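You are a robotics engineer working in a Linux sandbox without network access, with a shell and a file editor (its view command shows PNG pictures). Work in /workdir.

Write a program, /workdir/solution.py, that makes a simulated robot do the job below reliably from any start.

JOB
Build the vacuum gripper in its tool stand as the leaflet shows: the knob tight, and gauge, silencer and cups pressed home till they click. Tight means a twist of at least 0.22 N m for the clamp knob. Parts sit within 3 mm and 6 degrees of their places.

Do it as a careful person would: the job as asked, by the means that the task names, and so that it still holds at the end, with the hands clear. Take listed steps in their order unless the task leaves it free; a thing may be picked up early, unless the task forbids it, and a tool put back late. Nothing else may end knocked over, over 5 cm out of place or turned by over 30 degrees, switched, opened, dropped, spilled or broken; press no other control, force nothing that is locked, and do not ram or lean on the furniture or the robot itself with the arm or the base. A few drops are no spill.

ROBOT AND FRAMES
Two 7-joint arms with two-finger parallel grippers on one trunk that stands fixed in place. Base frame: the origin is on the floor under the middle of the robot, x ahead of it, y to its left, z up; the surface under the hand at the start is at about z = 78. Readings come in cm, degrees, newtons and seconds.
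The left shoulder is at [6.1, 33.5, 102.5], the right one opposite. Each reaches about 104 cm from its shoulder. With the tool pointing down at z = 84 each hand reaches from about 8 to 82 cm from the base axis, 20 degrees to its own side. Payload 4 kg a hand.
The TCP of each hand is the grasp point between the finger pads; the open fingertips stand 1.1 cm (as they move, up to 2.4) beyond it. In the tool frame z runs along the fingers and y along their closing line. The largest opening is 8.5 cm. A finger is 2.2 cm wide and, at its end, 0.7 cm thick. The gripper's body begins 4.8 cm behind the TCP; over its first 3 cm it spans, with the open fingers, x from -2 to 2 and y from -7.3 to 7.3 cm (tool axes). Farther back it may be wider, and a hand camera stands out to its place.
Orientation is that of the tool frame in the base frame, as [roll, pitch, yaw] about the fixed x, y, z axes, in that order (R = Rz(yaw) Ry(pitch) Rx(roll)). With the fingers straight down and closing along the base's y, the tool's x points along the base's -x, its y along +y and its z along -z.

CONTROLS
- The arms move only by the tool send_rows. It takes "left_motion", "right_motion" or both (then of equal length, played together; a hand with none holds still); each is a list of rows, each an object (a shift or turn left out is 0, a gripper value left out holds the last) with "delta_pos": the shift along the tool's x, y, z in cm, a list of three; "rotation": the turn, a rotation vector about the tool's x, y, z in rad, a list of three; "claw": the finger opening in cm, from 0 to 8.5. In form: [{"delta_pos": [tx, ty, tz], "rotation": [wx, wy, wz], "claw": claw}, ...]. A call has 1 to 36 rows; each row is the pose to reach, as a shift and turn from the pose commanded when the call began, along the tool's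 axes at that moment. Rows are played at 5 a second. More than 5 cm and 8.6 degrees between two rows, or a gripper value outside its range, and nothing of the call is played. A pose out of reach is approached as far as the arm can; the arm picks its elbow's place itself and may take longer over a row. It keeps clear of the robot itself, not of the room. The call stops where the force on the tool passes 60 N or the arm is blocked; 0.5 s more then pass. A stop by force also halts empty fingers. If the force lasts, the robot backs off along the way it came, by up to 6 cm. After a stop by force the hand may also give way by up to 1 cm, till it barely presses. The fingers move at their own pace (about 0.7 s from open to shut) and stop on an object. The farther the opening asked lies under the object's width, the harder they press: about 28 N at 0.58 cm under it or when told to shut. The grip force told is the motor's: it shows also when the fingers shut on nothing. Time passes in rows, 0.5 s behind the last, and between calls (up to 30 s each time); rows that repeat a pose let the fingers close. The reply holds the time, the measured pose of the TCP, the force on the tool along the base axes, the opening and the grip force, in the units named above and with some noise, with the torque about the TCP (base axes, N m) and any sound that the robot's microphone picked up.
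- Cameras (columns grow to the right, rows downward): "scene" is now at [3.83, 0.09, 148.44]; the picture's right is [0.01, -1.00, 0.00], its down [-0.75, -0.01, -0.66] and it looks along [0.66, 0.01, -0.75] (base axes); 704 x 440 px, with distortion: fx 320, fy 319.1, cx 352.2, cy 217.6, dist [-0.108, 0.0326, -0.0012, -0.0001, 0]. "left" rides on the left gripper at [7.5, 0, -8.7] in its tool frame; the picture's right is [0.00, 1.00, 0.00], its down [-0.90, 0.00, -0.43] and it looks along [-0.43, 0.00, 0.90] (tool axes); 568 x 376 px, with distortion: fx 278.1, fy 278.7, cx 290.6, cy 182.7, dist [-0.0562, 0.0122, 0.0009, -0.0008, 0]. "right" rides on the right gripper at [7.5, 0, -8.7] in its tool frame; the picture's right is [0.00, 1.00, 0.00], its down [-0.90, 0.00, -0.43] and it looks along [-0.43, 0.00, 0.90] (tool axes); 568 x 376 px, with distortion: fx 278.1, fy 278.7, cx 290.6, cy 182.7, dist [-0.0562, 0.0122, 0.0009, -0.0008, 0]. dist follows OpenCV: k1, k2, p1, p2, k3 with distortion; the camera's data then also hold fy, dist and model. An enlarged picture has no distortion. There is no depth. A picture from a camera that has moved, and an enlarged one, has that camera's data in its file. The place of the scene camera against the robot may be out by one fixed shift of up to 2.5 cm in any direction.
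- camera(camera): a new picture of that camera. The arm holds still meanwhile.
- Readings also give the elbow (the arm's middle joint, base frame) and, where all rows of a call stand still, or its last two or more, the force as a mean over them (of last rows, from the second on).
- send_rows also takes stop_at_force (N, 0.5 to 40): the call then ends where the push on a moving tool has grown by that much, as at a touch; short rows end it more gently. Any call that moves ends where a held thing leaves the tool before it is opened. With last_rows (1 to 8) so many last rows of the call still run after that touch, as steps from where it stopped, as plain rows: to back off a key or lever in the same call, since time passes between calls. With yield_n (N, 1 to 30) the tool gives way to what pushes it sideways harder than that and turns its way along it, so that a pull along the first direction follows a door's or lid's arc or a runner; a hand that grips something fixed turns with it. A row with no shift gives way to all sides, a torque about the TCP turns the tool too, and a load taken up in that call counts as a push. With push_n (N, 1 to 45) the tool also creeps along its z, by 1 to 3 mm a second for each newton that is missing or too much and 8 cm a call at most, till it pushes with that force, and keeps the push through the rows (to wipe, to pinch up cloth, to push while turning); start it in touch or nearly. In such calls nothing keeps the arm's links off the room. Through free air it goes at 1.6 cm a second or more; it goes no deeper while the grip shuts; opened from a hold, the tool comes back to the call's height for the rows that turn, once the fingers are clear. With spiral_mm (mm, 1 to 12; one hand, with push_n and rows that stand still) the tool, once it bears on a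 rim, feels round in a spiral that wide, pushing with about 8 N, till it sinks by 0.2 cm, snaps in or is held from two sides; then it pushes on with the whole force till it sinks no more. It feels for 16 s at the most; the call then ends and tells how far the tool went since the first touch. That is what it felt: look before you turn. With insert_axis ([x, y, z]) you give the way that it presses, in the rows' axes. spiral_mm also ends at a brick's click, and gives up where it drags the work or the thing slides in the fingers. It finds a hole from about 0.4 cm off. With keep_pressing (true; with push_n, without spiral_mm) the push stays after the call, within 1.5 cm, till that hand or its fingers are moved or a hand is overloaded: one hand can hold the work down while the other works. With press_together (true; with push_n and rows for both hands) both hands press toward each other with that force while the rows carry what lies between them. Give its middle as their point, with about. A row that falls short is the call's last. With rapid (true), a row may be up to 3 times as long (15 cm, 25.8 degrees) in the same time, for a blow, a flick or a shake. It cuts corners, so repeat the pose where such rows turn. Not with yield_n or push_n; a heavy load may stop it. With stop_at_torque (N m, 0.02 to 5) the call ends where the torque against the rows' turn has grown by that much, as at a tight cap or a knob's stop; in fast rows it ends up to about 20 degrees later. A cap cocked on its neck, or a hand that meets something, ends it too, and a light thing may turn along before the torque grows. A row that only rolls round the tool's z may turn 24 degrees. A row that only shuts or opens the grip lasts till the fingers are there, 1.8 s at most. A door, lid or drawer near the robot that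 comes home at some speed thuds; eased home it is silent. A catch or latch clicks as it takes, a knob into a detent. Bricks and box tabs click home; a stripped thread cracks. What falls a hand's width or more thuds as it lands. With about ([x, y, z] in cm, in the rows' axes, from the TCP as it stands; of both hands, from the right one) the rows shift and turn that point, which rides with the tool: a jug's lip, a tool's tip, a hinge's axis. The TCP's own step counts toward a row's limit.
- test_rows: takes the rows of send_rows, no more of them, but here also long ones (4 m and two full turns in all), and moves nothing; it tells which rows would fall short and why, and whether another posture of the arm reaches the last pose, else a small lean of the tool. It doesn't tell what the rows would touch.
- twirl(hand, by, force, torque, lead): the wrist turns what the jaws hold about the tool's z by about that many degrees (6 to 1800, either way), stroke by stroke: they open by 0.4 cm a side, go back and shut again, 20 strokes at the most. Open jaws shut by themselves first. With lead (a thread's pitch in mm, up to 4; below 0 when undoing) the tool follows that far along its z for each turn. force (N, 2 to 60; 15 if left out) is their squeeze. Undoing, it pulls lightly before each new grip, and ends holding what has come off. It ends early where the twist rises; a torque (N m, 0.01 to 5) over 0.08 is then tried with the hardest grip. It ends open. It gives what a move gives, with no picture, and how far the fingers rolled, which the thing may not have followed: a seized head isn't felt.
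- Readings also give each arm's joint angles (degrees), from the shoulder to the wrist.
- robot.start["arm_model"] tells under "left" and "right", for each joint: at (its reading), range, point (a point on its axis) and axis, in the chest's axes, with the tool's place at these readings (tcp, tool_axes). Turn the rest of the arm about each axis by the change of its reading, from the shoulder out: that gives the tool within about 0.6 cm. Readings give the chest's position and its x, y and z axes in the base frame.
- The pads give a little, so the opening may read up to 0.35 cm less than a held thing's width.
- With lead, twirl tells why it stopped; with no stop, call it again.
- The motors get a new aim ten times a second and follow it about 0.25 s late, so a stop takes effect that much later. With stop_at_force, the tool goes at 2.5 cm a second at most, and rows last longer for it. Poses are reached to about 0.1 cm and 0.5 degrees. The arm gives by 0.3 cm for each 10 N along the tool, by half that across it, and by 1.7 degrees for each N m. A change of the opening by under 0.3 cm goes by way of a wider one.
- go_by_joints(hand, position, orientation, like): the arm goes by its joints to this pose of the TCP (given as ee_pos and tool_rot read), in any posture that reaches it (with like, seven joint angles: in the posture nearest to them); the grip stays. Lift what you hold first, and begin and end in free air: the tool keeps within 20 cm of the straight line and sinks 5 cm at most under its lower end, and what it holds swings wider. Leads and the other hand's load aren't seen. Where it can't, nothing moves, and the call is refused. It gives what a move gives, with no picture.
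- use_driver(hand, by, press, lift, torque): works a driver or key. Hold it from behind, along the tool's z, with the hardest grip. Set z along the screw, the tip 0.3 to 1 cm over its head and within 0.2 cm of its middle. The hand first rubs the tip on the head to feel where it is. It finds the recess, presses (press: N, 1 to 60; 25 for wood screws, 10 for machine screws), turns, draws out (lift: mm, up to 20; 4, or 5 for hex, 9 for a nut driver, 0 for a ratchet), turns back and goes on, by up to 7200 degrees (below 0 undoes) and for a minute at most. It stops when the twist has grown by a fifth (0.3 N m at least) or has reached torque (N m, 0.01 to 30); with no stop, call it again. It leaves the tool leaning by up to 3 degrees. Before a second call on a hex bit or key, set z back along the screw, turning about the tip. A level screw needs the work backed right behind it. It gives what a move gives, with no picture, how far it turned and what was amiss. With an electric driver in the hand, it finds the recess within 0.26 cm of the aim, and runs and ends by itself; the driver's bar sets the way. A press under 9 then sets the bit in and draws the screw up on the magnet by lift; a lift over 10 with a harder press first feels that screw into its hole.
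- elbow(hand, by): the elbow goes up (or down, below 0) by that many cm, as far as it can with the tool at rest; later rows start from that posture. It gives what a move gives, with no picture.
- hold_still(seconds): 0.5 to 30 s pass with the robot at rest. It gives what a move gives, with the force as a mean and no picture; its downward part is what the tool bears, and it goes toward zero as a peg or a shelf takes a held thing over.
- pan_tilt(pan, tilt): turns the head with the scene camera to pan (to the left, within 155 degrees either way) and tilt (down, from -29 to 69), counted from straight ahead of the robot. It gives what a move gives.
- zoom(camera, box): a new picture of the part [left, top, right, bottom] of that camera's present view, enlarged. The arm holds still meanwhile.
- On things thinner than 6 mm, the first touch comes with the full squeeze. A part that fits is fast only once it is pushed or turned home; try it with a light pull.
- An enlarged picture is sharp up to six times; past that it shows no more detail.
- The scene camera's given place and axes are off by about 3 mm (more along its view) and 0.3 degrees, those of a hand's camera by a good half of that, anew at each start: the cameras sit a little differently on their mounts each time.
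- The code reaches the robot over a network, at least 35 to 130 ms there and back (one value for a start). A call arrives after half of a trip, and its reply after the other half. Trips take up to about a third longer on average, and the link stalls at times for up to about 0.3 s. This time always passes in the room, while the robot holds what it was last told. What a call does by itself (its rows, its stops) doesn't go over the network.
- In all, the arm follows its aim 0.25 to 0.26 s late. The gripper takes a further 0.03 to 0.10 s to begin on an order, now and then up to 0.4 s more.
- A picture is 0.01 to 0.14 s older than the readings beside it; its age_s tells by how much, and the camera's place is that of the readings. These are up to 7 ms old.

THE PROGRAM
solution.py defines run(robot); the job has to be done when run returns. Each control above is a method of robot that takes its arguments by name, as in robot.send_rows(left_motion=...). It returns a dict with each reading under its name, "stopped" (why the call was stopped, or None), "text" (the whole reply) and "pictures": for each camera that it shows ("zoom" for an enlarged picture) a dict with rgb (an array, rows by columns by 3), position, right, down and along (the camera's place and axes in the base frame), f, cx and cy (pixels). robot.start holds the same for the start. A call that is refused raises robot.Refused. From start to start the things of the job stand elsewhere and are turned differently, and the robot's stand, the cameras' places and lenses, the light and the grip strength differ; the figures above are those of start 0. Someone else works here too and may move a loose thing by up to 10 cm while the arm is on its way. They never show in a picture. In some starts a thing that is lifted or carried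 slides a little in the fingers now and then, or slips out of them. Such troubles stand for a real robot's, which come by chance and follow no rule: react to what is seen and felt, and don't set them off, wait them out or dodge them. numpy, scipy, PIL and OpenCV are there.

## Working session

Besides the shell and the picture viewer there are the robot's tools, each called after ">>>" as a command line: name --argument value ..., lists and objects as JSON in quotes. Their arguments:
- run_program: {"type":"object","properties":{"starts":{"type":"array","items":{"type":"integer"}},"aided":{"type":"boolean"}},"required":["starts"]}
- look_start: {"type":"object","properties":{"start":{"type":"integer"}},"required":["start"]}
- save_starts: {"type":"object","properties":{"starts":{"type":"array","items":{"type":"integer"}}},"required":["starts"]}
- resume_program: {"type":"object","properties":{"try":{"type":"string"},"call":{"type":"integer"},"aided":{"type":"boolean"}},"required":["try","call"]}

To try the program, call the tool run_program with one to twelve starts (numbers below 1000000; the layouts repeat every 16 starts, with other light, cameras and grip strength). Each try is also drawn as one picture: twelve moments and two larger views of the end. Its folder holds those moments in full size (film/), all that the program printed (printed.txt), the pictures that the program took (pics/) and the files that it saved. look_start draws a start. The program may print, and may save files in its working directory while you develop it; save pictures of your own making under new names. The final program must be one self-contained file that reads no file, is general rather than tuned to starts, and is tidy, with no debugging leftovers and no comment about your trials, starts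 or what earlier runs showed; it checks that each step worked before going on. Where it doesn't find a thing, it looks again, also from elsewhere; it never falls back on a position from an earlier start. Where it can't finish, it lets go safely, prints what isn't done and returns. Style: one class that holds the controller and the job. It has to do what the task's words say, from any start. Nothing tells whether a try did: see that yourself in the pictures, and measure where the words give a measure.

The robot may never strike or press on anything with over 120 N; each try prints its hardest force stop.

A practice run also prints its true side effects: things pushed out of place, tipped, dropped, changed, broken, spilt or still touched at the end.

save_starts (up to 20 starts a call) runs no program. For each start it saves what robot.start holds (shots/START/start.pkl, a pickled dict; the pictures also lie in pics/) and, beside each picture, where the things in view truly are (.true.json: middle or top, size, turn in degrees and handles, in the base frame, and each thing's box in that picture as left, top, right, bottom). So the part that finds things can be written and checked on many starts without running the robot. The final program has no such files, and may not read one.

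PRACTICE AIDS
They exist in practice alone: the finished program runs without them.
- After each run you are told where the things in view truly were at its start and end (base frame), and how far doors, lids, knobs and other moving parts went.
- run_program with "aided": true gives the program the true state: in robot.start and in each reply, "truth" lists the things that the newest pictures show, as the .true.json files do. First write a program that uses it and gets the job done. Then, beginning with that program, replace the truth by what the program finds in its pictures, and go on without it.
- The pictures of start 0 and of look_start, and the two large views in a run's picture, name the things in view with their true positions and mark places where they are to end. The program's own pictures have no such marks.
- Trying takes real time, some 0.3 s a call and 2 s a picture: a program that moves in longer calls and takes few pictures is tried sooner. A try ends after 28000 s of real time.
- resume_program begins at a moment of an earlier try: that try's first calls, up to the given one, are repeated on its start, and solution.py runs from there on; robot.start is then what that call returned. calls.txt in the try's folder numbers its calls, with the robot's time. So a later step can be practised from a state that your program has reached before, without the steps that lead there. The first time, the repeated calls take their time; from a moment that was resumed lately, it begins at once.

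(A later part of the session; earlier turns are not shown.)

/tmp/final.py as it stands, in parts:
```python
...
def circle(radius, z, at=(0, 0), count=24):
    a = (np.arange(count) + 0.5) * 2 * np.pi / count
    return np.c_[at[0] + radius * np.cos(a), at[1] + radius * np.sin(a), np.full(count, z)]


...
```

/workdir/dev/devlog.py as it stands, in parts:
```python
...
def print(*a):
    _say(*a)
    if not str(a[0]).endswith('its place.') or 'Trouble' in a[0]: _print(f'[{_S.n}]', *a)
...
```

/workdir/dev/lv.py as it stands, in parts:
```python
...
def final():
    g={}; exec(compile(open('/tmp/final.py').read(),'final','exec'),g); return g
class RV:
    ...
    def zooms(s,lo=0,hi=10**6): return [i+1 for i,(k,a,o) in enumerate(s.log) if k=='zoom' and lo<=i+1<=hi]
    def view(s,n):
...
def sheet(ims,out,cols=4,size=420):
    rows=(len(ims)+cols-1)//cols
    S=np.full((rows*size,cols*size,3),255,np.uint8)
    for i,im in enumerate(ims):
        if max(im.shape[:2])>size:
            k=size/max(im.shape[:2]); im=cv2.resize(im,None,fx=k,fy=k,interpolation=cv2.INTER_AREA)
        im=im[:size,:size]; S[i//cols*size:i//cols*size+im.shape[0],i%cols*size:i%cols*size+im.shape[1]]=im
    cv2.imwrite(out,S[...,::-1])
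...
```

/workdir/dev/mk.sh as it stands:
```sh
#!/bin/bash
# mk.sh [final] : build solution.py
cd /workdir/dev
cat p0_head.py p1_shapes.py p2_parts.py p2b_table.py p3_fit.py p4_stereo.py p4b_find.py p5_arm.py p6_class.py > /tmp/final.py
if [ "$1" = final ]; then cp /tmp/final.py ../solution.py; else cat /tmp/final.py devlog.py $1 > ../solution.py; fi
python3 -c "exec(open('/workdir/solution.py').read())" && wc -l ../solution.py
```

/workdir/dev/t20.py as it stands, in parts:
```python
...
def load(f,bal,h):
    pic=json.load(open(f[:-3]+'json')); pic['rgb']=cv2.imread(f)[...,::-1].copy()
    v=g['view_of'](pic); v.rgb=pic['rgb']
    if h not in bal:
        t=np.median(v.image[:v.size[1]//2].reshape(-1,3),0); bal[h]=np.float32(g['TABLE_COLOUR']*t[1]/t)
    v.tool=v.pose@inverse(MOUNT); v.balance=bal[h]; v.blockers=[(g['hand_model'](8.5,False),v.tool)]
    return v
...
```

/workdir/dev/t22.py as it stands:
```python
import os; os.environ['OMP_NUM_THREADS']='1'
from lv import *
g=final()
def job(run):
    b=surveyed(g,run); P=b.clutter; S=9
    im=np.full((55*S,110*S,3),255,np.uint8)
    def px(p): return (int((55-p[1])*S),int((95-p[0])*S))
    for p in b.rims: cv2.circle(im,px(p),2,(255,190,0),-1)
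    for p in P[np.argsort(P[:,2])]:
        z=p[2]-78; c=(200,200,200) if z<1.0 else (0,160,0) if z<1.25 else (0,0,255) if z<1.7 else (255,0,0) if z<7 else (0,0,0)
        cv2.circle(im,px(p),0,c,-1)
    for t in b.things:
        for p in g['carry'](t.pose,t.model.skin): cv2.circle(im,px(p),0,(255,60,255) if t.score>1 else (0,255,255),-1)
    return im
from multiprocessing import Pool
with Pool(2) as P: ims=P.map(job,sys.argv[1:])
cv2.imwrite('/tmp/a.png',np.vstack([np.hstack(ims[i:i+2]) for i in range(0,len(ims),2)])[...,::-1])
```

```bash
cd /workdir; python3 - <<'E'
import json
for n in range(16):
    t=json.load(open(f'shots/{n}/pics/000_scene.true.json'))
    if n==6: print(json.dumps(t)[:3000])
E
```

```text
{"time_s": 0.0, "things": [{"name": "tool stand", "centre": [62.9, 2.7, 78.8], "size": [17.0, 11.0, 1.6], "yaw": -89.0, "tilt": 0, "foot_top_z": [78.0, 79.6], "box": [341, 206, 407, 246]}, {"name": "tool flange", "centre": [51.1, 3.3, 81.4], "size": [5.6, 5.6, 6.8], "yaw": -24.0, "tilt": 0, "foot_top_z": [78.0, 84.8], "box": [358, 246, 381, 272]}, {"name": "ejector block", "centre": [51.1, 36.4, 79.9], "size": [14.4, 3.4, 3.1], "yaw": 90.0, "tilt": 0, "foot_top_z": [78.4, 81.5], "box": [210, 235, 271, 256]}, {"name": "black cross arm", "centre": [77.9, 32.8, 80.1], "size": [17.0, 2.2, 4.2], "yaw": 110.0, "tilt": 0, "foot_top_z": [78.0, 82.2], "box": [253, 171, 309, 188]}, {"name": "orange cross arm", "centre": [70.8, 14.7, 80.1], "size": [17.0, 2.2, 4.2], "yaw": -1.0, "tilt": 0, "foot_top_z": [78.0, 82.2], "box": [326, 175, 344, 226]}, {"name": "spacer sleeve", "centre": [46.6, -8.0, 78.9], "size": [1.8, 1.7, 1.8], "yaw": 180.0, "tilt": 0, "foot_top_z": [78.0, 79.8], "box": [411, 277, 420, 287]}, {"name": "spacer sleeve", "centre": [62.5, -8.6, 78.9], "size":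 [1.8, 1.7, 1.8], "yaw": 72.0, "tilt": 0, "foot_top_z": [78.0, 79.8], "box": [414, 226, 422, 235]}, {"name": "spacer sleeve", "centre": [57.3, -35.9, 79.3], "size": [1.8, 1.7, 1.8], "yaw": -44.0, "tilt": 0, "foot_top_z": [78.4, 80.2], "box": [519, 250, 529, 260]}, {"name": "spacer sleeve", "centre": [50.5, -33.6, 79.3], "size": [1.8, 1.7, 1.8], "yaw": -40.0, "tilt": 0, "foot_top_z": [78.4, 80.2], "box": [515, 272, 526, 282]}, {"name": "clamp knob", "centre": [72.3, 5.5, 78.9], "size": [3.4, 3.2, 1.9], "yaw": 89.0, "tilt": 0, "foot_top_z": [78.0, 79.9], "box": [362, 193, 375, 204]}, {"name": "vacuum gauge", "centre": [58.4, -23.1, 80.4], "size": [3.2, 3.2, 4.0], "yaw": 96.0, "tilt": 0, "foot_top_z": [78.4, 82.3], "box": [469, 235, 484, 250]}, {"name": "bronze silencer", "centre": [51.4, -4.3, 80.1], "size": [1.8, 1.8, 4.2], "yaw": -123.0, "tilt": 0, "foot_top_z": [78.0, 82.1], "box": [397, 254, 405, 266]}, {"name": "suction cup", "centre": [76.2, -18.6, 79.3], "size": [3.3, 3.3, 2.7], "yaw": -43.0, "tilt": 0, "foot_top_z": [78.0, 80.7], "box": [447, 189, 459, 202]}, {"name": "suction cup", "centre": [77.1, -3.7, 79.3], "size": [3.3, 3.3, 2.7], "yaw": 159.0, "tilt": 0, "foot_top_z": [78.0, 80.7], "box": [396, 182, 407, 195]}, {"name": "suction cup", "centre": [58.3, -14.0, 79.7], "size": [3.3, 3.3, 2.7], "yaw": -71.0, "tilt": 0, "foot_top_z": [78.4, 81.1], "box": [434, 234, 447, 249]}, {"name": "suction cup", "centre": [69.3, -29.6, 79.7], "size": [3.3, 3.3, 2.7], "yaw": -30.0, "tilt": 0, "foot_top_z": [78.4, 81.1], "box": [488, 209, 501, 222]}]}
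```

```bash
cd /workdir/dev; ./mk.sh >/dev/null; time python3 t22.py 021_start134 021_start135 021_start138 020_start132
```

```text
real	2m3.315s
user	3m57.245s
sys	0m1.900s
```

View /tmp/a.png

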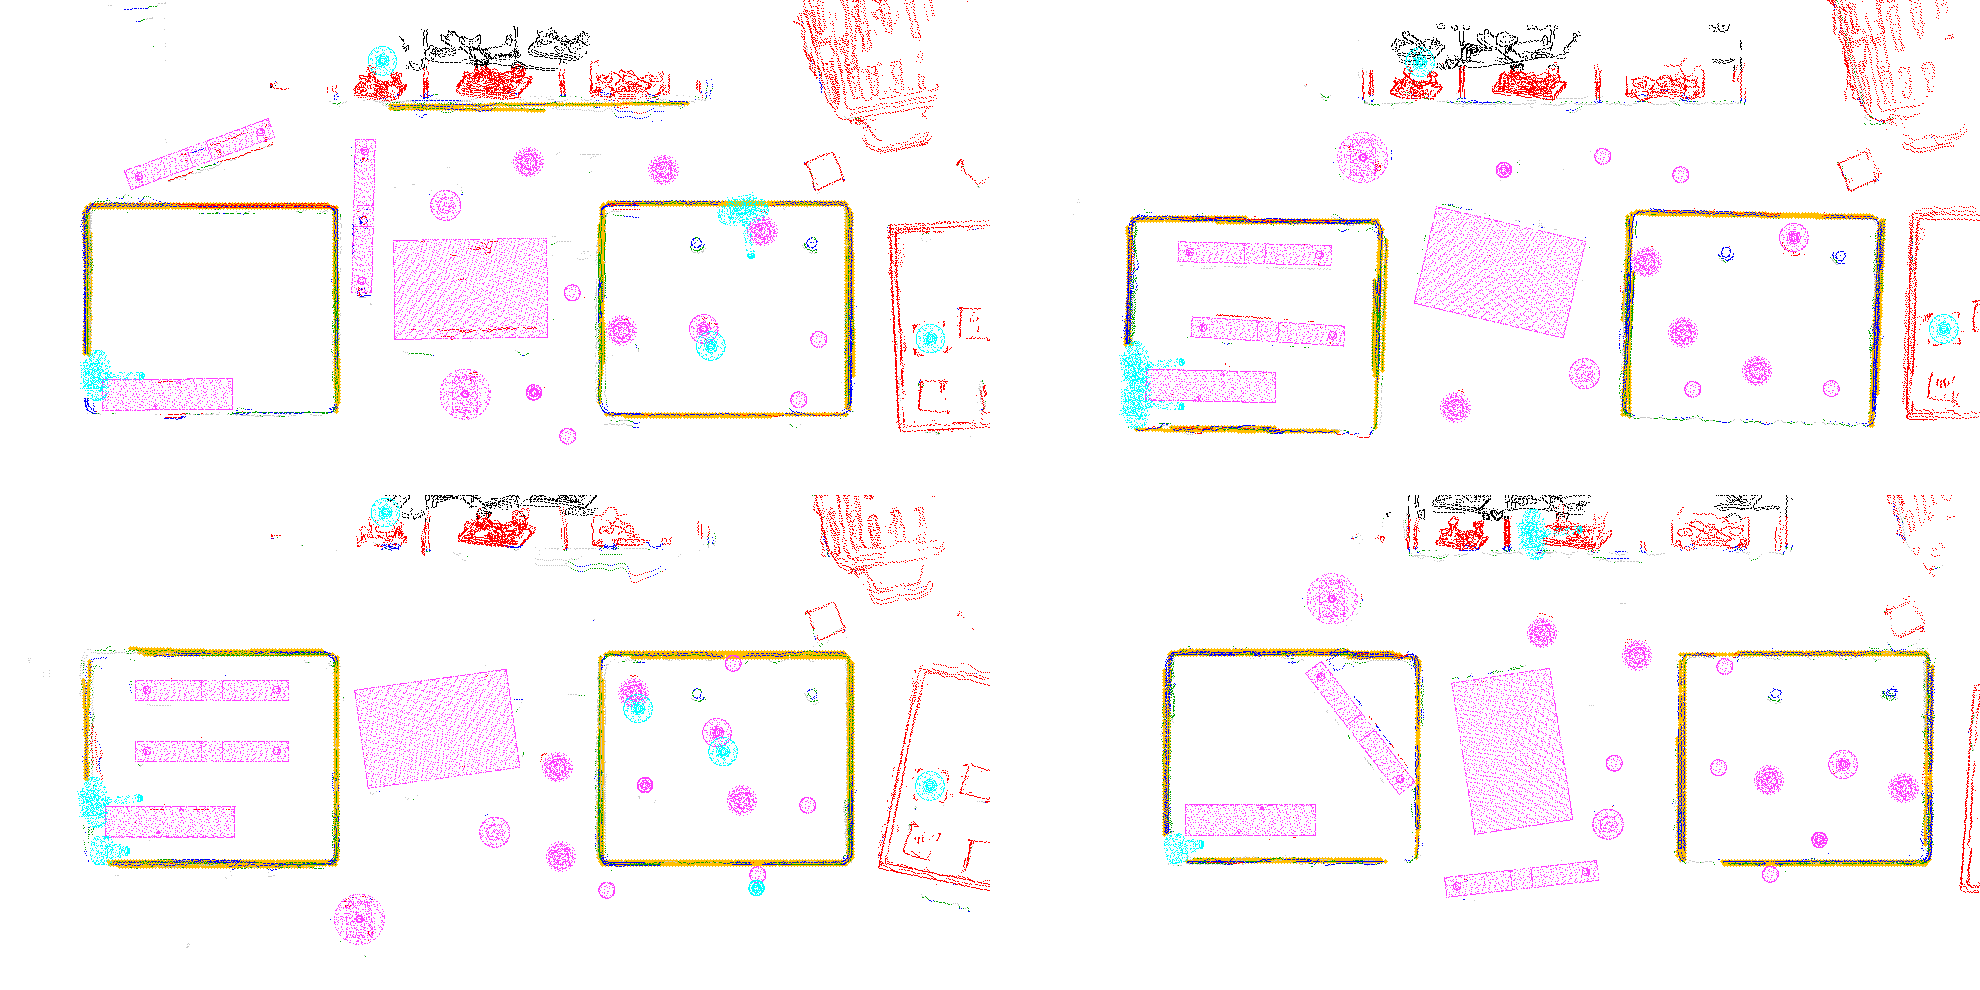

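```bash
cd /workdir; sed -n '/^\[30[0-9] /,$p' runs/021_start138/dev.txt | grep -v -e ' elbow ' -e '  host' | cut -c1-230 | head -70
```

```text
[301 745s]   locate sleeve [ 76.32 -26.33  78.43] y0.0 t0.0 moved [0.   0.12 0.17] m0.89 c0.37
[301 745s] plan sleeve right c12.7 hold(0, 0, 1.0) take [ 76.3 -26.8  81.3] y-90 lean[15.  0.] -> seat [74.1  1.7 86.8] y-159 lean[  5. -14.] (1.4s)
[309 765s]   grip [0.12 0.01 0.64] [ 0.   1.3 -0.1] [0.27 0.3  0.36 0.69 0.86 0.88 0.79] w 1.72 38.0
[309 765s] plan sleeve right c3.7 hold(0, 0, 1.0) take [ 76.3 -26.8  81.3] y-90 lean[15.  0.] -> seat [73.9  1.6 87.4] y-160 lean[  5. -13.] (0.0s)
[312 770s]   grip [-0.  0.  0.] [-0.  -0.  -0.1] [0.88] w 1.72 37.1
[314 775s]   insert True err [ 0.22  0.02 -0.07] F [ 0.1 -1.2  4.3] calls 2
[319 780s]   locate sleeve [74.65  1.88 84.14] y-69.5 t0.0 moved [0.14 0.04 0.17] m0.85 c0.66
[319 780s]   seat error [-0.06 -0.04  0.17] y149.5 t0.0
[319 780s] The spacer sleeve is in its place.
[319 780s] plan sleeve right c27.4 hold(0, 0, 1.4) take [ 51.5 -29.2  81.2] y0 lean[ -0. -35.] -> seat [73.  11.  87.2] y67 lean[ 32. -14.] (4.6s)
[324 795s]   locate sleeve [ 52.97 -29.13  77.95] y0.0 t0.1 moved [ 0.18  0.05 -0.03] m0.92 c0.95
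[324 795s] plan sleeve right c29.4 hold(0, 0, 1.4) take [ 51.7 -29.1  81.2] y0 lean[ -0. -35.] -> seat [73.  11.  87.2] y67 lean[ 32. -14.] (6.7s)
[333 821s] Trouble: the right hand did not arrive at [73. 11. 91.].
[335 822s] SHORT right hand would fall short: row 23 (row 23: the arm would meet the robot's body; short by 0.5 cm and 3.0 degrees; another posture of the arm reaches the last pose)
[335 822s] Trouble: the right arm cannot reach [36. -0. 85.].
[337 825s] SHORT right hand would fall short: row 3, 4, 5, 6, 7, 8, 9, 10, 11, 12, 13, 14 (row 3: joint 7 at its end (1 is at the shoulder); short by 3.9 cm and 8.0 degrees; another posture of the arm reaches the last pose)
[337 825s] Trouble: the right arm cannot reach [38. -1. 85.].
[339 826s] SHORT right hand would fall short: row 22 (row 22: the arm would meet the robot's body; short by 0.7 cm and 3.0 degrees; another posture of the arm reaches the last pose)
[339 826s] Trouble: the right arm cannot reach [36.  1. 85.].
[341 828s] SHORT right hand would fall short: row 3, 4, 5, 6, 7, 8, 9, 10, 11, 12, 13 (row 3: joint 7 at its end (1 is at the shoulder); short by 2.8 cm and 6.0 degrees; another posture of the arm reaches the last pose)
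[341 828s] Trouble: the right arm cannot reach [38.  0. 85.].
[343 830s] SHORT right hand would fall short: row 3, 4, 5, 6, 7, 8, 9, 10, 11, 12, 13, 14 (row 3: joint 7 at its end (1 is at the shoulder); short by 3.2 cm and 8.0 degrees; another posture of the arm reaches the last pose)
[343 830s] Trouble: the right arm cannot reach [43. -1. 85.].
[345 832s] SHORT right hand would fall short: row 3, 4, 5, 6, 7, 8, 9, 10, 11, 12, 13, 14, 15, 16 (row 3: joint 7 at its end (1 is at the shoulder); short by 2.3 cm and 6.0 degrees; another posture of the arm reaches the last pose
[345 832s] Trouble: the right arm cannot reach [43.  0. 85.].
[359 856s] recovered cup [55. -7.] t0 1.77; cup [ 61. -27.] t0 1.70; sleeve [42. -0.] t0 1.67; cup [65. -7.] t0 1.62; cup [ 73. -15.] t0 1.57; gauge [55. 42.] t64 0.85; flange [61. 42.] t116 0.80
[359 856s] plan sleeve left c5.0 hold(0, 0, 1.0) take [42.1  0.1 80.8] y60 lean[-4.  2.] -> seat [73.3 12.2 86.8] y157 lean[-2. -5.] (0.3s)
[368 879s]   locate sleeve [41.82  0.11 78.08] y-60.3 t0.3 moved [-0.17  0.12  0.08] m1.00 c0.89
[368 879s] plan sleeve left c2.0 hold(0, 0, 1.0) take [41.9  0.3 80.9] y75 lean[-5.  1.] -> seat [73.3 12.2 86.8] y157 lean[-2. -5.] (0.3s)
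[377 895s]   grip [-0.01  0.01  0.  ] [ 0.  -0.   0.1] [0.95] w 1.71 37.5
[379 900s]   insert True err [ 0.18 -0.06  0.03] F [1.1 1.2 7.3] calls 2
[384 905s]   locate sleeve [73.73 11.86 84.1 ] y20.4 t0.1 moved [ 0.11 -0.12  0.13] m0.90 c0.29
[384 905s]   seat error [0.   0.09 0.13] y150.6 t0.1
[384 905s] The spacer sleeve is in its place.
[384 905s] plan cup left c0.1 hold(0, 0, 2.4) take [54.8 -7.3 81.4] y120 lean[0. 0.] -> seat [63.4 10.9 89.2] y-144 lean[0. 0.] (0.8s)
[389 912s]   locate cup [54.89 -7.33 78.03] y0.0 t0.2 moved [ 0.08 -0.03  0.05] m0.94 c0.98
[389 912s] plan cup left c0.0 hold(0, 0, 2.4) take [54.9 -7.3 81.5] y120 lean[-0.  0.] -> seat [63.4 10.9 89.2] y51 lean[0. 0.] (0.3s)
[397 926s]   grip [0.01 0.01 0.01] [-0.  0.  0.] [0.92] w 3.19 37.4
[399 927s] heard snap
[399 929s]   insert True err [-0.   -0.02  0.13] F [-0.7  0.3  1.2] calls 2
[404 934s]   locate cup [63.36 10.95 85.92] y-69.2 t0.3 moved [-0.05 -0.01  0.15] m0.97 c0.98
[404 934s]   seat error [0.01 0.05 0.15] y150.2 t0.3
[404 934s] The suction cup is in its place.
[404 934s] plan cup right c4.1 hold(0, 0, 2.4) take [ 61.1 -27.4  81.6] y75 lean[0. 0.] -> seat [64.3  0.9 89.2] y-115 lean[0. 0.] (0.8s)
[408 942s] SHORT right hand would fall short: row 6, 7, 8, 9, 10, 11, 12, 13, 14, 15, 16, 17 (row 6: joint 6, 7 at its end (1 is at the shoulder); short by 3.6 cm and 7.0 degrees; another posture of the arm reaches the last pose)
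[408 942s] Trouble: the right arm cannot reach [ 61. -27.  89.].
[417 956s] recovered cup [65. -7.] t0 1.62; cup [ 73. -15.] t0 1.57; cup [ 70. -14.] t180 1.21; cup [ 60. -25.] t0 1.14; gauge [55. 42.] t64 0.85; flange [61. 42.] t116 0.80
[417 956s] plan cup right c10.6 hold(0, 0, 2.4) take [ 72.8 -15.5  81.6] y-165 lean[  4. -14.] -> seat [64.1  0.9 89.2] y-175 lean[  1. -15.] (8.3s)
[423 981s]   locate cup [ 73.23 -15.29  78.15] y-0.0 t0.0 moved [ 0.24  0.1  -0.03] m0.04 c0.00
[423 981s] Trouble: the suction cup is not where it was seen.
[431 998s] recovered cup [65. -7.] t0 1.62; cup [ 70. -14.] t180 1.27; cup [ 60. -25.] t0 1.14; gauge [55. 42.] t64 0.85; flange [61. 42.] t116 0.80
[431 998s] plan cup right c1.2 hold(0, 0, 2.4) take [64.8 -6.9 81.4] y-105 lean[0. 0.] -> seat [64.3  0.9 89.2] y-70 lean[0. 0.] (0.7s)
[437 1012s]   locate cup [64.84 -6.93 77.97] y-0.0 t0.0 moved [ 0.1  -0.01 -0.01] m0.92 c0.99
[437 1012s] plan cup right c0.9 hold(0, 0, 2.4) take [64.8 -6.9 81.4] y90 lean[-0.  0.] -> seat [64.3  0.9 89.2] y-85 lean[0. 0.] (0.4s)
[439 1014s] SHORT right hand would fall short: row 13, 14, 15, 16, 17, 18, 19, 20, 21, 22, 23, 24, 25, 26, 27 (row 13: joint 7 at its end (1 is at the shoulder); short by 0.1 cm and 3.0 degrees; another posture of the arm reaches 
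[439 1014s] Trouble: the right arm cannot reach [65. -7. 88.].
[446 1025s] recovered cup [65. -7.] t0 1.62; cup [ 70. -14.] t180 1.27; cup [ 60. -24.] t0 1.16; gauge [55. 42.] t64 0.85; flange [61. 42.] t116 0.80
[446 1025s] plan cup right c1.6 hold(0, 0, 2.4) take [64.8 -6.9 81.4] y-105 lean[-0.  0.] -> seat [64.3  0.9 89.2] y155 lean[0. 0.] (1.1s)
[452 1040s]   locate cup [64.83 -6.93 77.99] y-0.0 t0.0 moved [-0.02  0.    0.01] m0.94 c0.99
[452 1040s] plan cup right c2.1 hold(0, 0, 2.4) take [64.8 -6.9 81.4] y-105 lean[ 0. -0.] -> seat [64.3  0.9 89.2] y95 lean[0. 0.] (0.9s)
[460 1053s] SHORT right hand would fall short: row 14, 15, 16, 17, 18, 19, 20, 21, 22, 23, 24, 25, 26, 27, 28 (row 14: joint 7 at its end (1 is at the shoulder); short by 0.3 cm and 7.0 degrees; another posture of the arm reaches 
[460 1053s] Trouble: the right arm cannot reach [64.  1. 92.].
[473 1076s] recovered cup [37. -0.] t0 1.66; cup [ 70. -14.] t180 1.27; cup [ 60. -24.] t0 1.16; gauge [55. 42.] t64 0.85; flange [61. 42.] t116 0.80
[473 1076s] plan cup right c0.8 hold(0, 0, 2.4) take [37.  -0.1 81.2] y-165 lean[-0.  0.] -> seat [64.3  0.9 89.2] y125 lean[0. 0.] (0.5s)
[479 1092s]   locate cup [36.94 -0.02 77.92] y-0.0 t0.0 moved [-0.01  0.07  0.1 ] m0.92 c0.99
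[479 1092s] plan cup right c1.0 hold(0, 0, 2.4) take [36.9 -0.  81.3] y120 lean[-0.  0.] -> seat [64.3  0.9 89.2] y170 lean[0. 0.] (0.3s)
[481 1094s] SHORT right hand would fall short: row 6, 7, 8, 9, 10, 11, 12, 13, 14, 15 (row 6: joint 6, 7 at its end (1 is at the shoulder); short by 0.4 cm and 8.0 degrees; another posture of the arm reaches the last pose)
[481 1094s] Trouble: the right arm cannot reach [37. -0. 88.].
[489 1106s] recovered cup [37. -0.] t0 1.66; cup [ 70. -14.] t180 1.27; cup [ 60. -24.] t0 1.16; gauge [55. 42.] t64 0.85; flange [61. 42.] t116 0.80
[489 1106s] plan cup right c0.7 hold(0, 0, 2.4) take [36.9 -0.  81.3] y-150 lean[-0.  0.] -> seat [64.3  0.9 89.2] y-70 lean[0. 0.] (0.7s)
```

```bash
cd /workdir; python3 - <<'E'
import pickle,glob,numpy as np
np.set_printoptions(suppress=True,precision=0,linewidth=200)
for d in sorted(glob.glob('runs/02*')):
    try: st,L=pickle.load(open(d+'/log.pkl','rb'))
    except: continue
    for h in ('left','right'):
        J=np.array([o[h+'_joint angles'] for k,a,o in L[3:] if isinstance(o,dict) and 'left_ee_pos' in o])
        print(d[5:],h,J.min(0),J.max(0))
print([(j['range']) for j in st['arm_model']['left']['joints']] if 'joints' in st['arm_model']['left'] else st['arm_model']['left']['range'])
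E
```

```text
020_start128 left [-27. -20. -53.  18. -48.  45. -71.] [ 68.  71.  56. 112.  32.  94. 162.]
020_start128 right [ -42.  -23.  -35.   22.  -51.   25. -155.] [ 59.  74.  51. 112.  37.  95. 170.]
020_start130 left [ -18.  -27.  -53.   20.  -36.   34. -116.] [ 76.  70.  59. 112.  32. 100. 169.]
020_start130 right [ -41.  -24.  -35.   20.  -48.   56. -118.] [ 59.  68.  52. 112.  39.  99. 170.]
020_start131 left [-17. -21. -54.  19. -58.  37. -90.] [ 77.  70.  74. 111.  32.  96. 165.]
020_start131 right [-42. -26. -36.  21. -43.  42. -98.] [ 70.  64.  51. 112.  38.  97. 166.]
020_start132 left [ -19.  -20.  -53.   18.  -53.   51. -100.] [ 69.  73.  60. 111.  32.  94. 162.]
020_start132 right [ -40.  -25.  -47.   13.  -69.  -32. -126.] [ 82.  73.  49. 143.  58.  96. 165.]
021_start134 left [ -12.  -27.  -52.   35.  -47.   23. -116.] [ 84.  56.  71. 115.  31.  95. 171.]
021_start134 right [ -42.  -27.  -37.   27.  -58.   59. -102.] [ 76.  65.  86. 112.  39.  95. 171.]
021_start135 left [ -31.  -22.  -72.    3.  -61.   44. -102.] [ 78.  71.  75. 112.  41. 116. 165.]
021_start135 right [-43. -26. -36.  20. -49.  28. -66.] [ 71.  74.  60. 112.  38. 106. 166.]
021_start136 left [  6.   9. -53.  57. -25.  52. -72.] [ 54.  52.  39. 106.  32.  88. 126.]
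021_start136 right [-41.   8. -39.  51. -22.  55. -66.] [ 52.  54.  33. 100.  38.  80. 131.]
021_start138 left [ -26.  -23.  -53.   16.  -52.   40. -114.] [ 77.  70.  60. 112.  32.  96. 169.]
021_start138 right [ -39.  -25.  -33.   21.  -29. -101. -176.] [146.  71. 122. 142. 176.  94. 172.]
[[-175.0, 175.0], [-126.0, 126.0], [-175.0, 175.0], [2.0, 145.0], [-175.0, 175.0], [-117.0, 117.0], [-175.0, 175.0]]
```

```bash
cd /workdir; python3 - <<'E'
import pickle,glob,numpy as np
np.set_printoptions(suppress=True,precision=1,linewidth=200)
st,L=pickle.load(open('runs/021_start138/log.pkl','rb'))
for i,(k,a,o) in enumerate(L,1):
    if (300<=i<=358 or 404<=i<=416) and isinstance(o,dict) and 'left_ee_pos' in o and k!='test_rows':
        h='right' if 'right_motion' in a or a.get('hand')=='right' else 'left'
        print(i,k,h[0],len(a.get(h+'_motion',[])),np.array(o[h+'_ee_pos']),np.round(o[h+'_joint angles']).astype(int),o[h+'_width'],(o['stopped'] or '')[:40],o.get('heard',''))
E
```

```text
300 send_rows r 3 [ 71.4 -29.1  88.8] [ -9  57 -16  47  -2  76  91] 2.76  
303 send_rows r 7 [ 76.4 -28.6  88.1] [ -5  69 -15  22  -1  90  90] 2.76  
304 send_rows r 13 [ 76.4 -26.8  81.2] [ -5  71 -15  30  -1  79  90] 2.76  
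305 send_rows r 1 [ 76.4 -26.8  81.3] [ -5  71 -15  31  -1  79  90] 2.01  
306 send_rows r 5 [ 76.3 -26.8  82.7] [ -5  70 -15  30  -1  81  90] 2.01  
308 send_rows r 17 [74.   1.8 91.1] [29 62  4 31 -2 73 -6] 1.72  
311 send_rows r 6 [73.8  1.7 91.7] [28 63  4 26 -2 78 -6] 1.72  
313 send_rows r 3 [74.   1.7 90.6] [28 64  4 27 -2 76 -6] 1.72  
314 send_rows r 14 [74.1  1.6 87.3] [28 64  4 33 -2 70 -7] 1.72  
315 send_rows r 1 [74.1  1.6 87.3] [28 64  4 33 -2 69 -7] 2.73  
316 send_rows r 7 [72.5  1.1 93.6] [29 59  4 32 -2 75 -7] 2.73  
318 send_rows r 3 [70.5  5.6 94.5] [ 33  60   4  27  -1  79 -11] 2.73  
321 send_rows r 28 [ 47.5 -29.1  86.9] [-12  22 -26 141 136  22  37] 2.73  
323 send_rows r 3 [ 46.9 -34.3  87.6] [-28  21 -30 142 149  17  35] 2.73  
326 send_rows r 7 [ 47.7 -29.2  86.8] [-12  23 -27 141 137  23  37] 2.73  
327 send_rows r 13 [ 51.7 -29.2  81.2] [-13  38 -28 137 144  33  34] 2.73  
328 send_rows r 1 [ 51.8 -29.2  81.2] [-13  38 -28 137 143  33  34] 1.76  
329 send_rows r 5 [ 51.7 -29.2  82.6] [-13  34 -27 136 141  30  36] 1.76  
330 elbow r 0 [ 51.7 -29.2  82.6] [ -6  32 -19 137 149  27  27] 1.76  
332 send_rows r 24 [62.9 -8.1 91.4] [  54   43   58   97  109  -48 -121] 1.76  
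333 send_rows r 21 [66.4 -1.5 91.5] [  57   59   76   83   93  -72 -176] 1.76  
334 elbow r 0 [66.4 -1.5 91.6] [  57   59   75   83   94  -71 -176] 1.76  
336 elbow r 0 [66.4 -1.5 91.5] [  57   59   75   83   94  -71 -176] 1.76  
338 elbow r 0 [66.4 -1.5 91.5] [  57   59   75   83   94  -71 -176] 1.76  
340 elbow r 0 [66.4 -1.5 91.5] [  57   59   75   83   94  -71 -176] 1.76  
342 elbow r 0 [66.4 -1.5 91.5] [  57   59   75   83   94  -71 -176] 1.76  
344 elbow r 0 [66.4 -1.5 91.5] [  57   59   75   83   94  -71 -176] 1.76  
346 elbow r 0 [66.4 -1.5 91.5] [  57   59   75   83   94  -71 -176] 1.76  
348 send_rows r 27 [41.4  1.2 85. ] [ 95  68  73  82 151 -74 -89] 1.76  
349 send_rows r 19 [41.3  1.1 81.2] [ 95  71  71  83 148 -71 -90] 1.76 stopped in row 12 (right hand): the forc 
350 send_rows r 1 [41.4  1.1 81.2] [ 95  71  71  83 148 -71 -90] 2.7  
351 send_rows r 7 [39.4  4.6 87. ] [ 96  68  74  75 151 -80 -92] 2.7  
352 elbow r 0 [39.4  4.6 87. ] [  88   56   47   75  175  -75 -111] 2.7  
354 send_rows r 22 [ 27.9  -5.  111. ] [137  25 110  97 162 -81 -26] 8.49  
356 send_rows r 4 [ 28.    5.  110.8] [120  33  92  82 153 -87 -32] 8.49  
358 send_rows r 3 [ 33.   -0.1 110.9] [115  29  93  86 156 -84 -25] 8.49  
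406 send_rows l 18 [ 38.   47.  101.1] [-26   8  -2 105   0  67 101] 4.19  
407 elbow r 0 [ 38.  -47.1 101. ] [  39   24   88  106  155  -75 -174] 8.49  
409 elbow r 0 [ 38. -47. 101.] [  39   24   88  106  155  -75 -174] 8.49  
411 send_rows r 26 [ 42.8 -33.2 111. ] [ 81  19 106  96 160 -81 -42] 8.49  
412 send_rows r 10 [ 44.4 -28.5 110.9] [ 87  20 103  95 160 -78   4] 8.49  
414 send_rows r 4 [ 46.7 -18.7 111. ] [ 83  28  94  87 153 -83  -5] 8.49  
416 send_rows r 3 [ 50.4 -24.8 111. ] [ 70  27  88  85 152 -81   3] 8.49  
```

```bash
cd /workdir; ls runs/021_start138/film runs/021_start138 | head -40; cd dev; python3 - <<'E'
from lv import *
g=final(); r=RV(g,'021_start138')
ims=[]
for n in r.zooms(280,420):
    v=r.view(n); im=v.rgb.copy(); ok=False
    for p in ((61,-27,80),(73,-15,80)):
        q=g['project'](v,np.array(p,float))
        if (q>0).all() and (q<v.size).all(): ok=True; cv2.circle(im,tuple(int(x) for x in q),22,(255,0,0),1)
    if ok: cv2.putText(im,str(n),(5,25),0,0.8,(255,0,0),2); ims.append(im)
print(len(ims)); sheet(ims[:8],'/tmp/a.png',4,480)
E
```

```text
runs/021_start138:
calls.txt
dev.txt
film
film.png
log.pkl
pics
printed.txt
solution.py

runs/021_start138/film:
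00_0s.png
01_37s.png
02_63s.png
03_97s.png
04_171s.png
05_263s.png
06_332s.png
07_588s.png
08_809s.png
09_1059s.png
10_1183s.png
11_1346s.png
6
```

View /tmp/a.png

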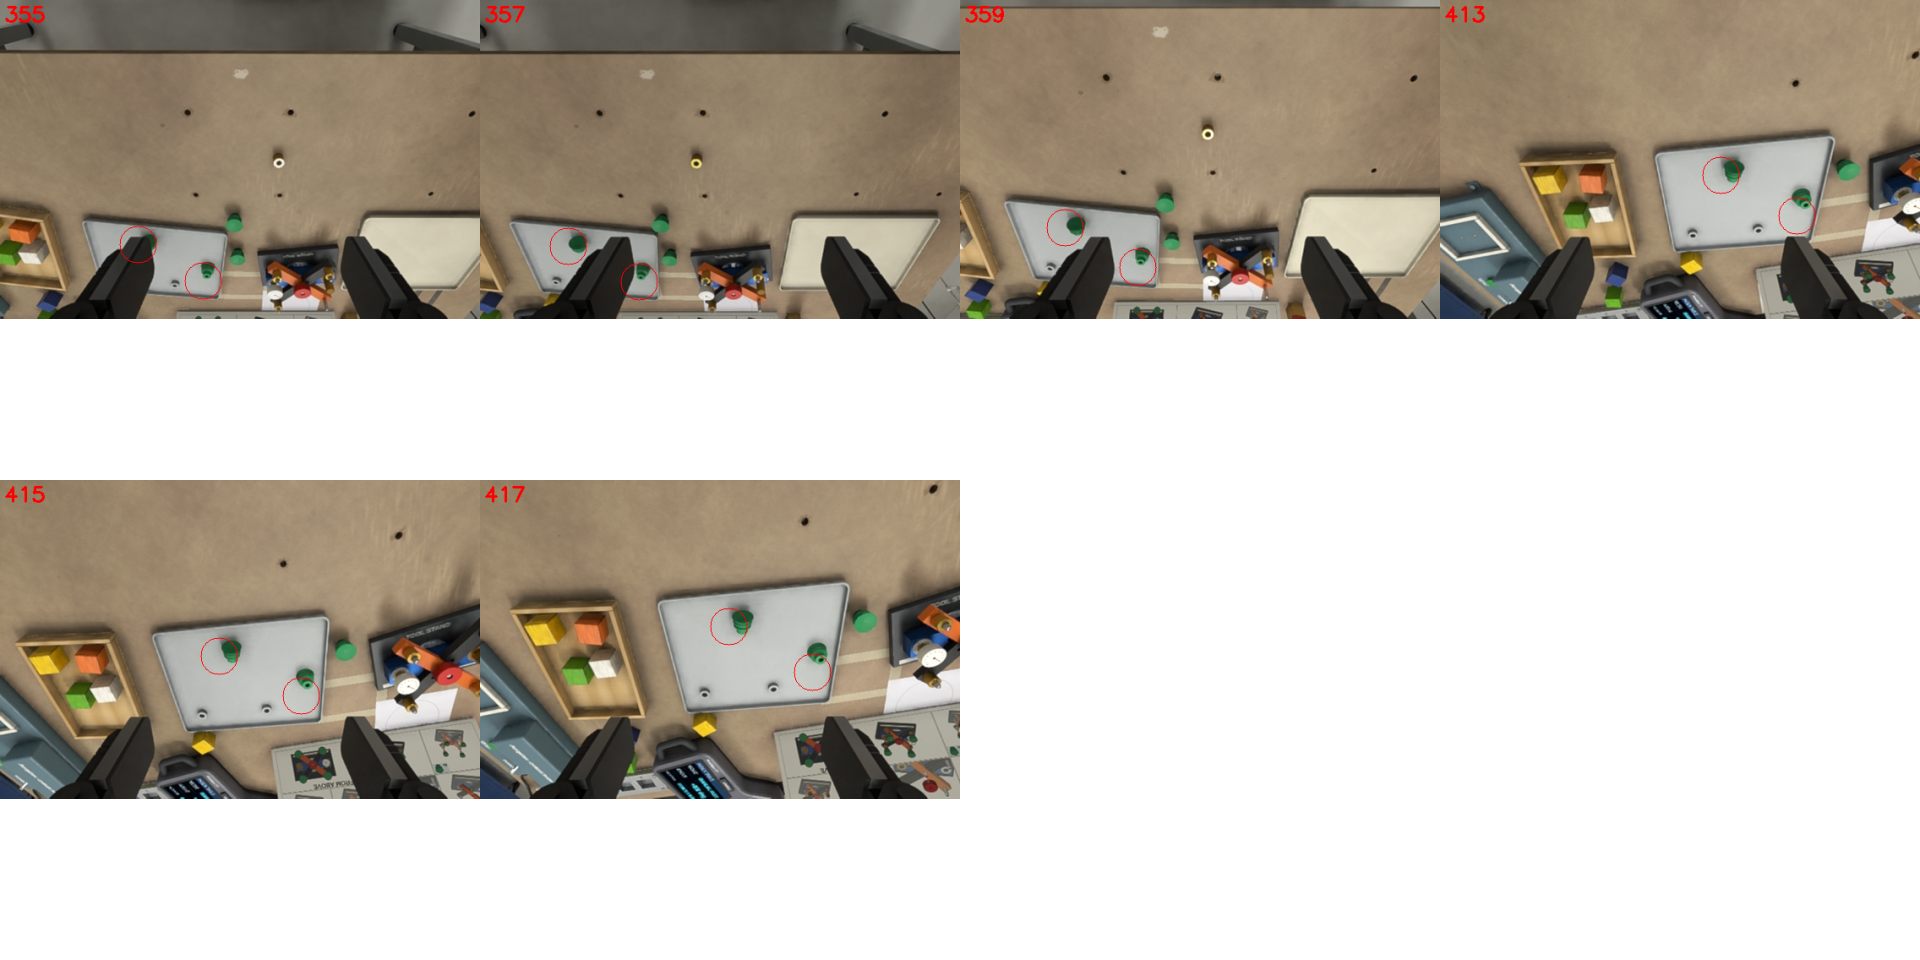

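```bash
cd /workdir/dev; python3 - <<'E'
from lv import *
g=final(); r=RV(g,'021_start138')
ims=[]
for n in r.zooms(100,330):
    v=r.view(n); im=v.rgb.copy(); ok=False
    for p in ((61,-27,80),(73,-15,80)):
        q=g['project'](v,np.array(p,float))
        if (q>-20).all() and (q<v.size+20).all(): ok=True; cv2.circle(im,tuple(int(x) for x in q),40,(255,0,0),1)
    if ok: cv2.putText(im,str(n),(5,25),0,0.8,(255,0,0),2); ims.append(im)
print(len(ims))
for f in ('06_332s','07_588s','08_809s'): 
    im=cv2.imread(f'../runs/021_start138/film/{f}.png')[...,::-1]; print(im.shape); ims.append(im)
sheet(ims[-6:],'/tmp/a.png',3,640)
E
grep -e 'plan' ../runs/021_start138/dev.txt | cut -c1-150 | sed -n '9,22p'
```

```text
4
(400, 640, 3)
(400, 640, 3)
(400, 640, 3)
[188 379s] plan knob left c0.9 hold(0, 0, 1.2) take [57.5  0.  81. ] y45 lean[-0.  0.] -> seat [69.   6.4 86.9] y-111 lean[0. 0.] (0.3s)
[193 385s] plan knob left c0.9 hold(0, 0, 1.2) take [57.7  0.1 80.9] y60 lean[ 0. -0.] -> seat [69.   6.4 86.9] y-141 lean[0. 0.] (0.4s)
[213 592s] plan gauge right c12.8 hold(0, 0, 3.3) take [ 68.2 -24.7  83.1] y-180 lean[ -0. -15.] -> seat [69.9  0.3 86.5] y-81 lean[15.  2.] (1.4s)
[220 607s] plan gauge right c6.0 hold(0, 0, 3.3) take [ 68.3 -24.6  83.3] y-150 lean[ 2. -4.] -> seat [69.7  0.7 86.5] y-171 lean[ 1. -5.] (0.7s)
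[236 634s] plan silencer right c8.8 hold(0, 0, 2.9) take [ 62.5 -16.8  82.5] y-150 lean[  7. -13.] -> seat [67.8 11.8 85.8] y-156 lean[  6. -14.] (1.5
[241 643s] plan silencer right c8.8 hold(0, 0, 2.9) take [ 62.4 -16.8  82.7] y-155 lean[  8. -14.] -> seat [67.8 11.8 85.8] y-156 lean[  6. -14.] (1.7
[256 667s] plan sleeve right c0.8 hold(0, 0, 1.0) take [ 60.5 -34.7  81.1] y165 lean[-0.  0.] -> seat [64.5  0.9 86.8] y156 lean[0. 0.] (2.4s)
[261 677s] plan sleeve right c0.8 hold(0, 0, 1.0) take [ 60.6 -34.6  81.2] y165 lean[ 0. -0.] -> seat [64.5  0.9 86.8] y171 lean[0. 0.] (0.7s)
[276 700s] plan sleeve right c3.2 hold(0, 0, 1.0) take [ 50.8 -12.4  80.9] y165 lean[ -3. -10.] -> seat [63.1 10.8 86.8] y-158 lean[ 4. -9.] (1.3s)
[281 708s] plan sleeve right c3.2 hold(0, 0, 1.0) take [ 51.  -12.3  80.8] y165 lean[ -3. -10.] -> seat [63.1 10.8 86.8] y-158 lean[ 4. -9.] (0.6s)
[296 731s] plan sleeve right c13.6 hold(0, 0, 1.0) take [ 76.3 -26.9  81.1] y-90 lean[15. -0.] -> seat [74.1  1.7 86.8] y-159 lean[  5. -14.] (7.2s)
[301 745s] plan sleeve right c12.7 hold(0, 0, 1.0) take [ 76.3 -26.8  81.3] y-90 lean[15.  0.] -> seat [74.1  1.7 86.8] y-159 lean[  5. -14.] (1.4s)
[309 765s] plan sleeve right c3.7 hold(0, 0, 1.0) take [ 76.3 -26.8  81.3] y-90 lean[15.  0.] -> seat [73.9  1.6 87.4] y-160 lean[  5. -13.] (0.0s)
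[319 780s] plan sleeve right c27.4 hold(0, 0, 1.4) take [ 51.5 -29.2  81.2] y0 lean[ -0. -35.] -> seat [73.  11.  87.2] y67 lean[ 32. -14.] (4.6s)
```

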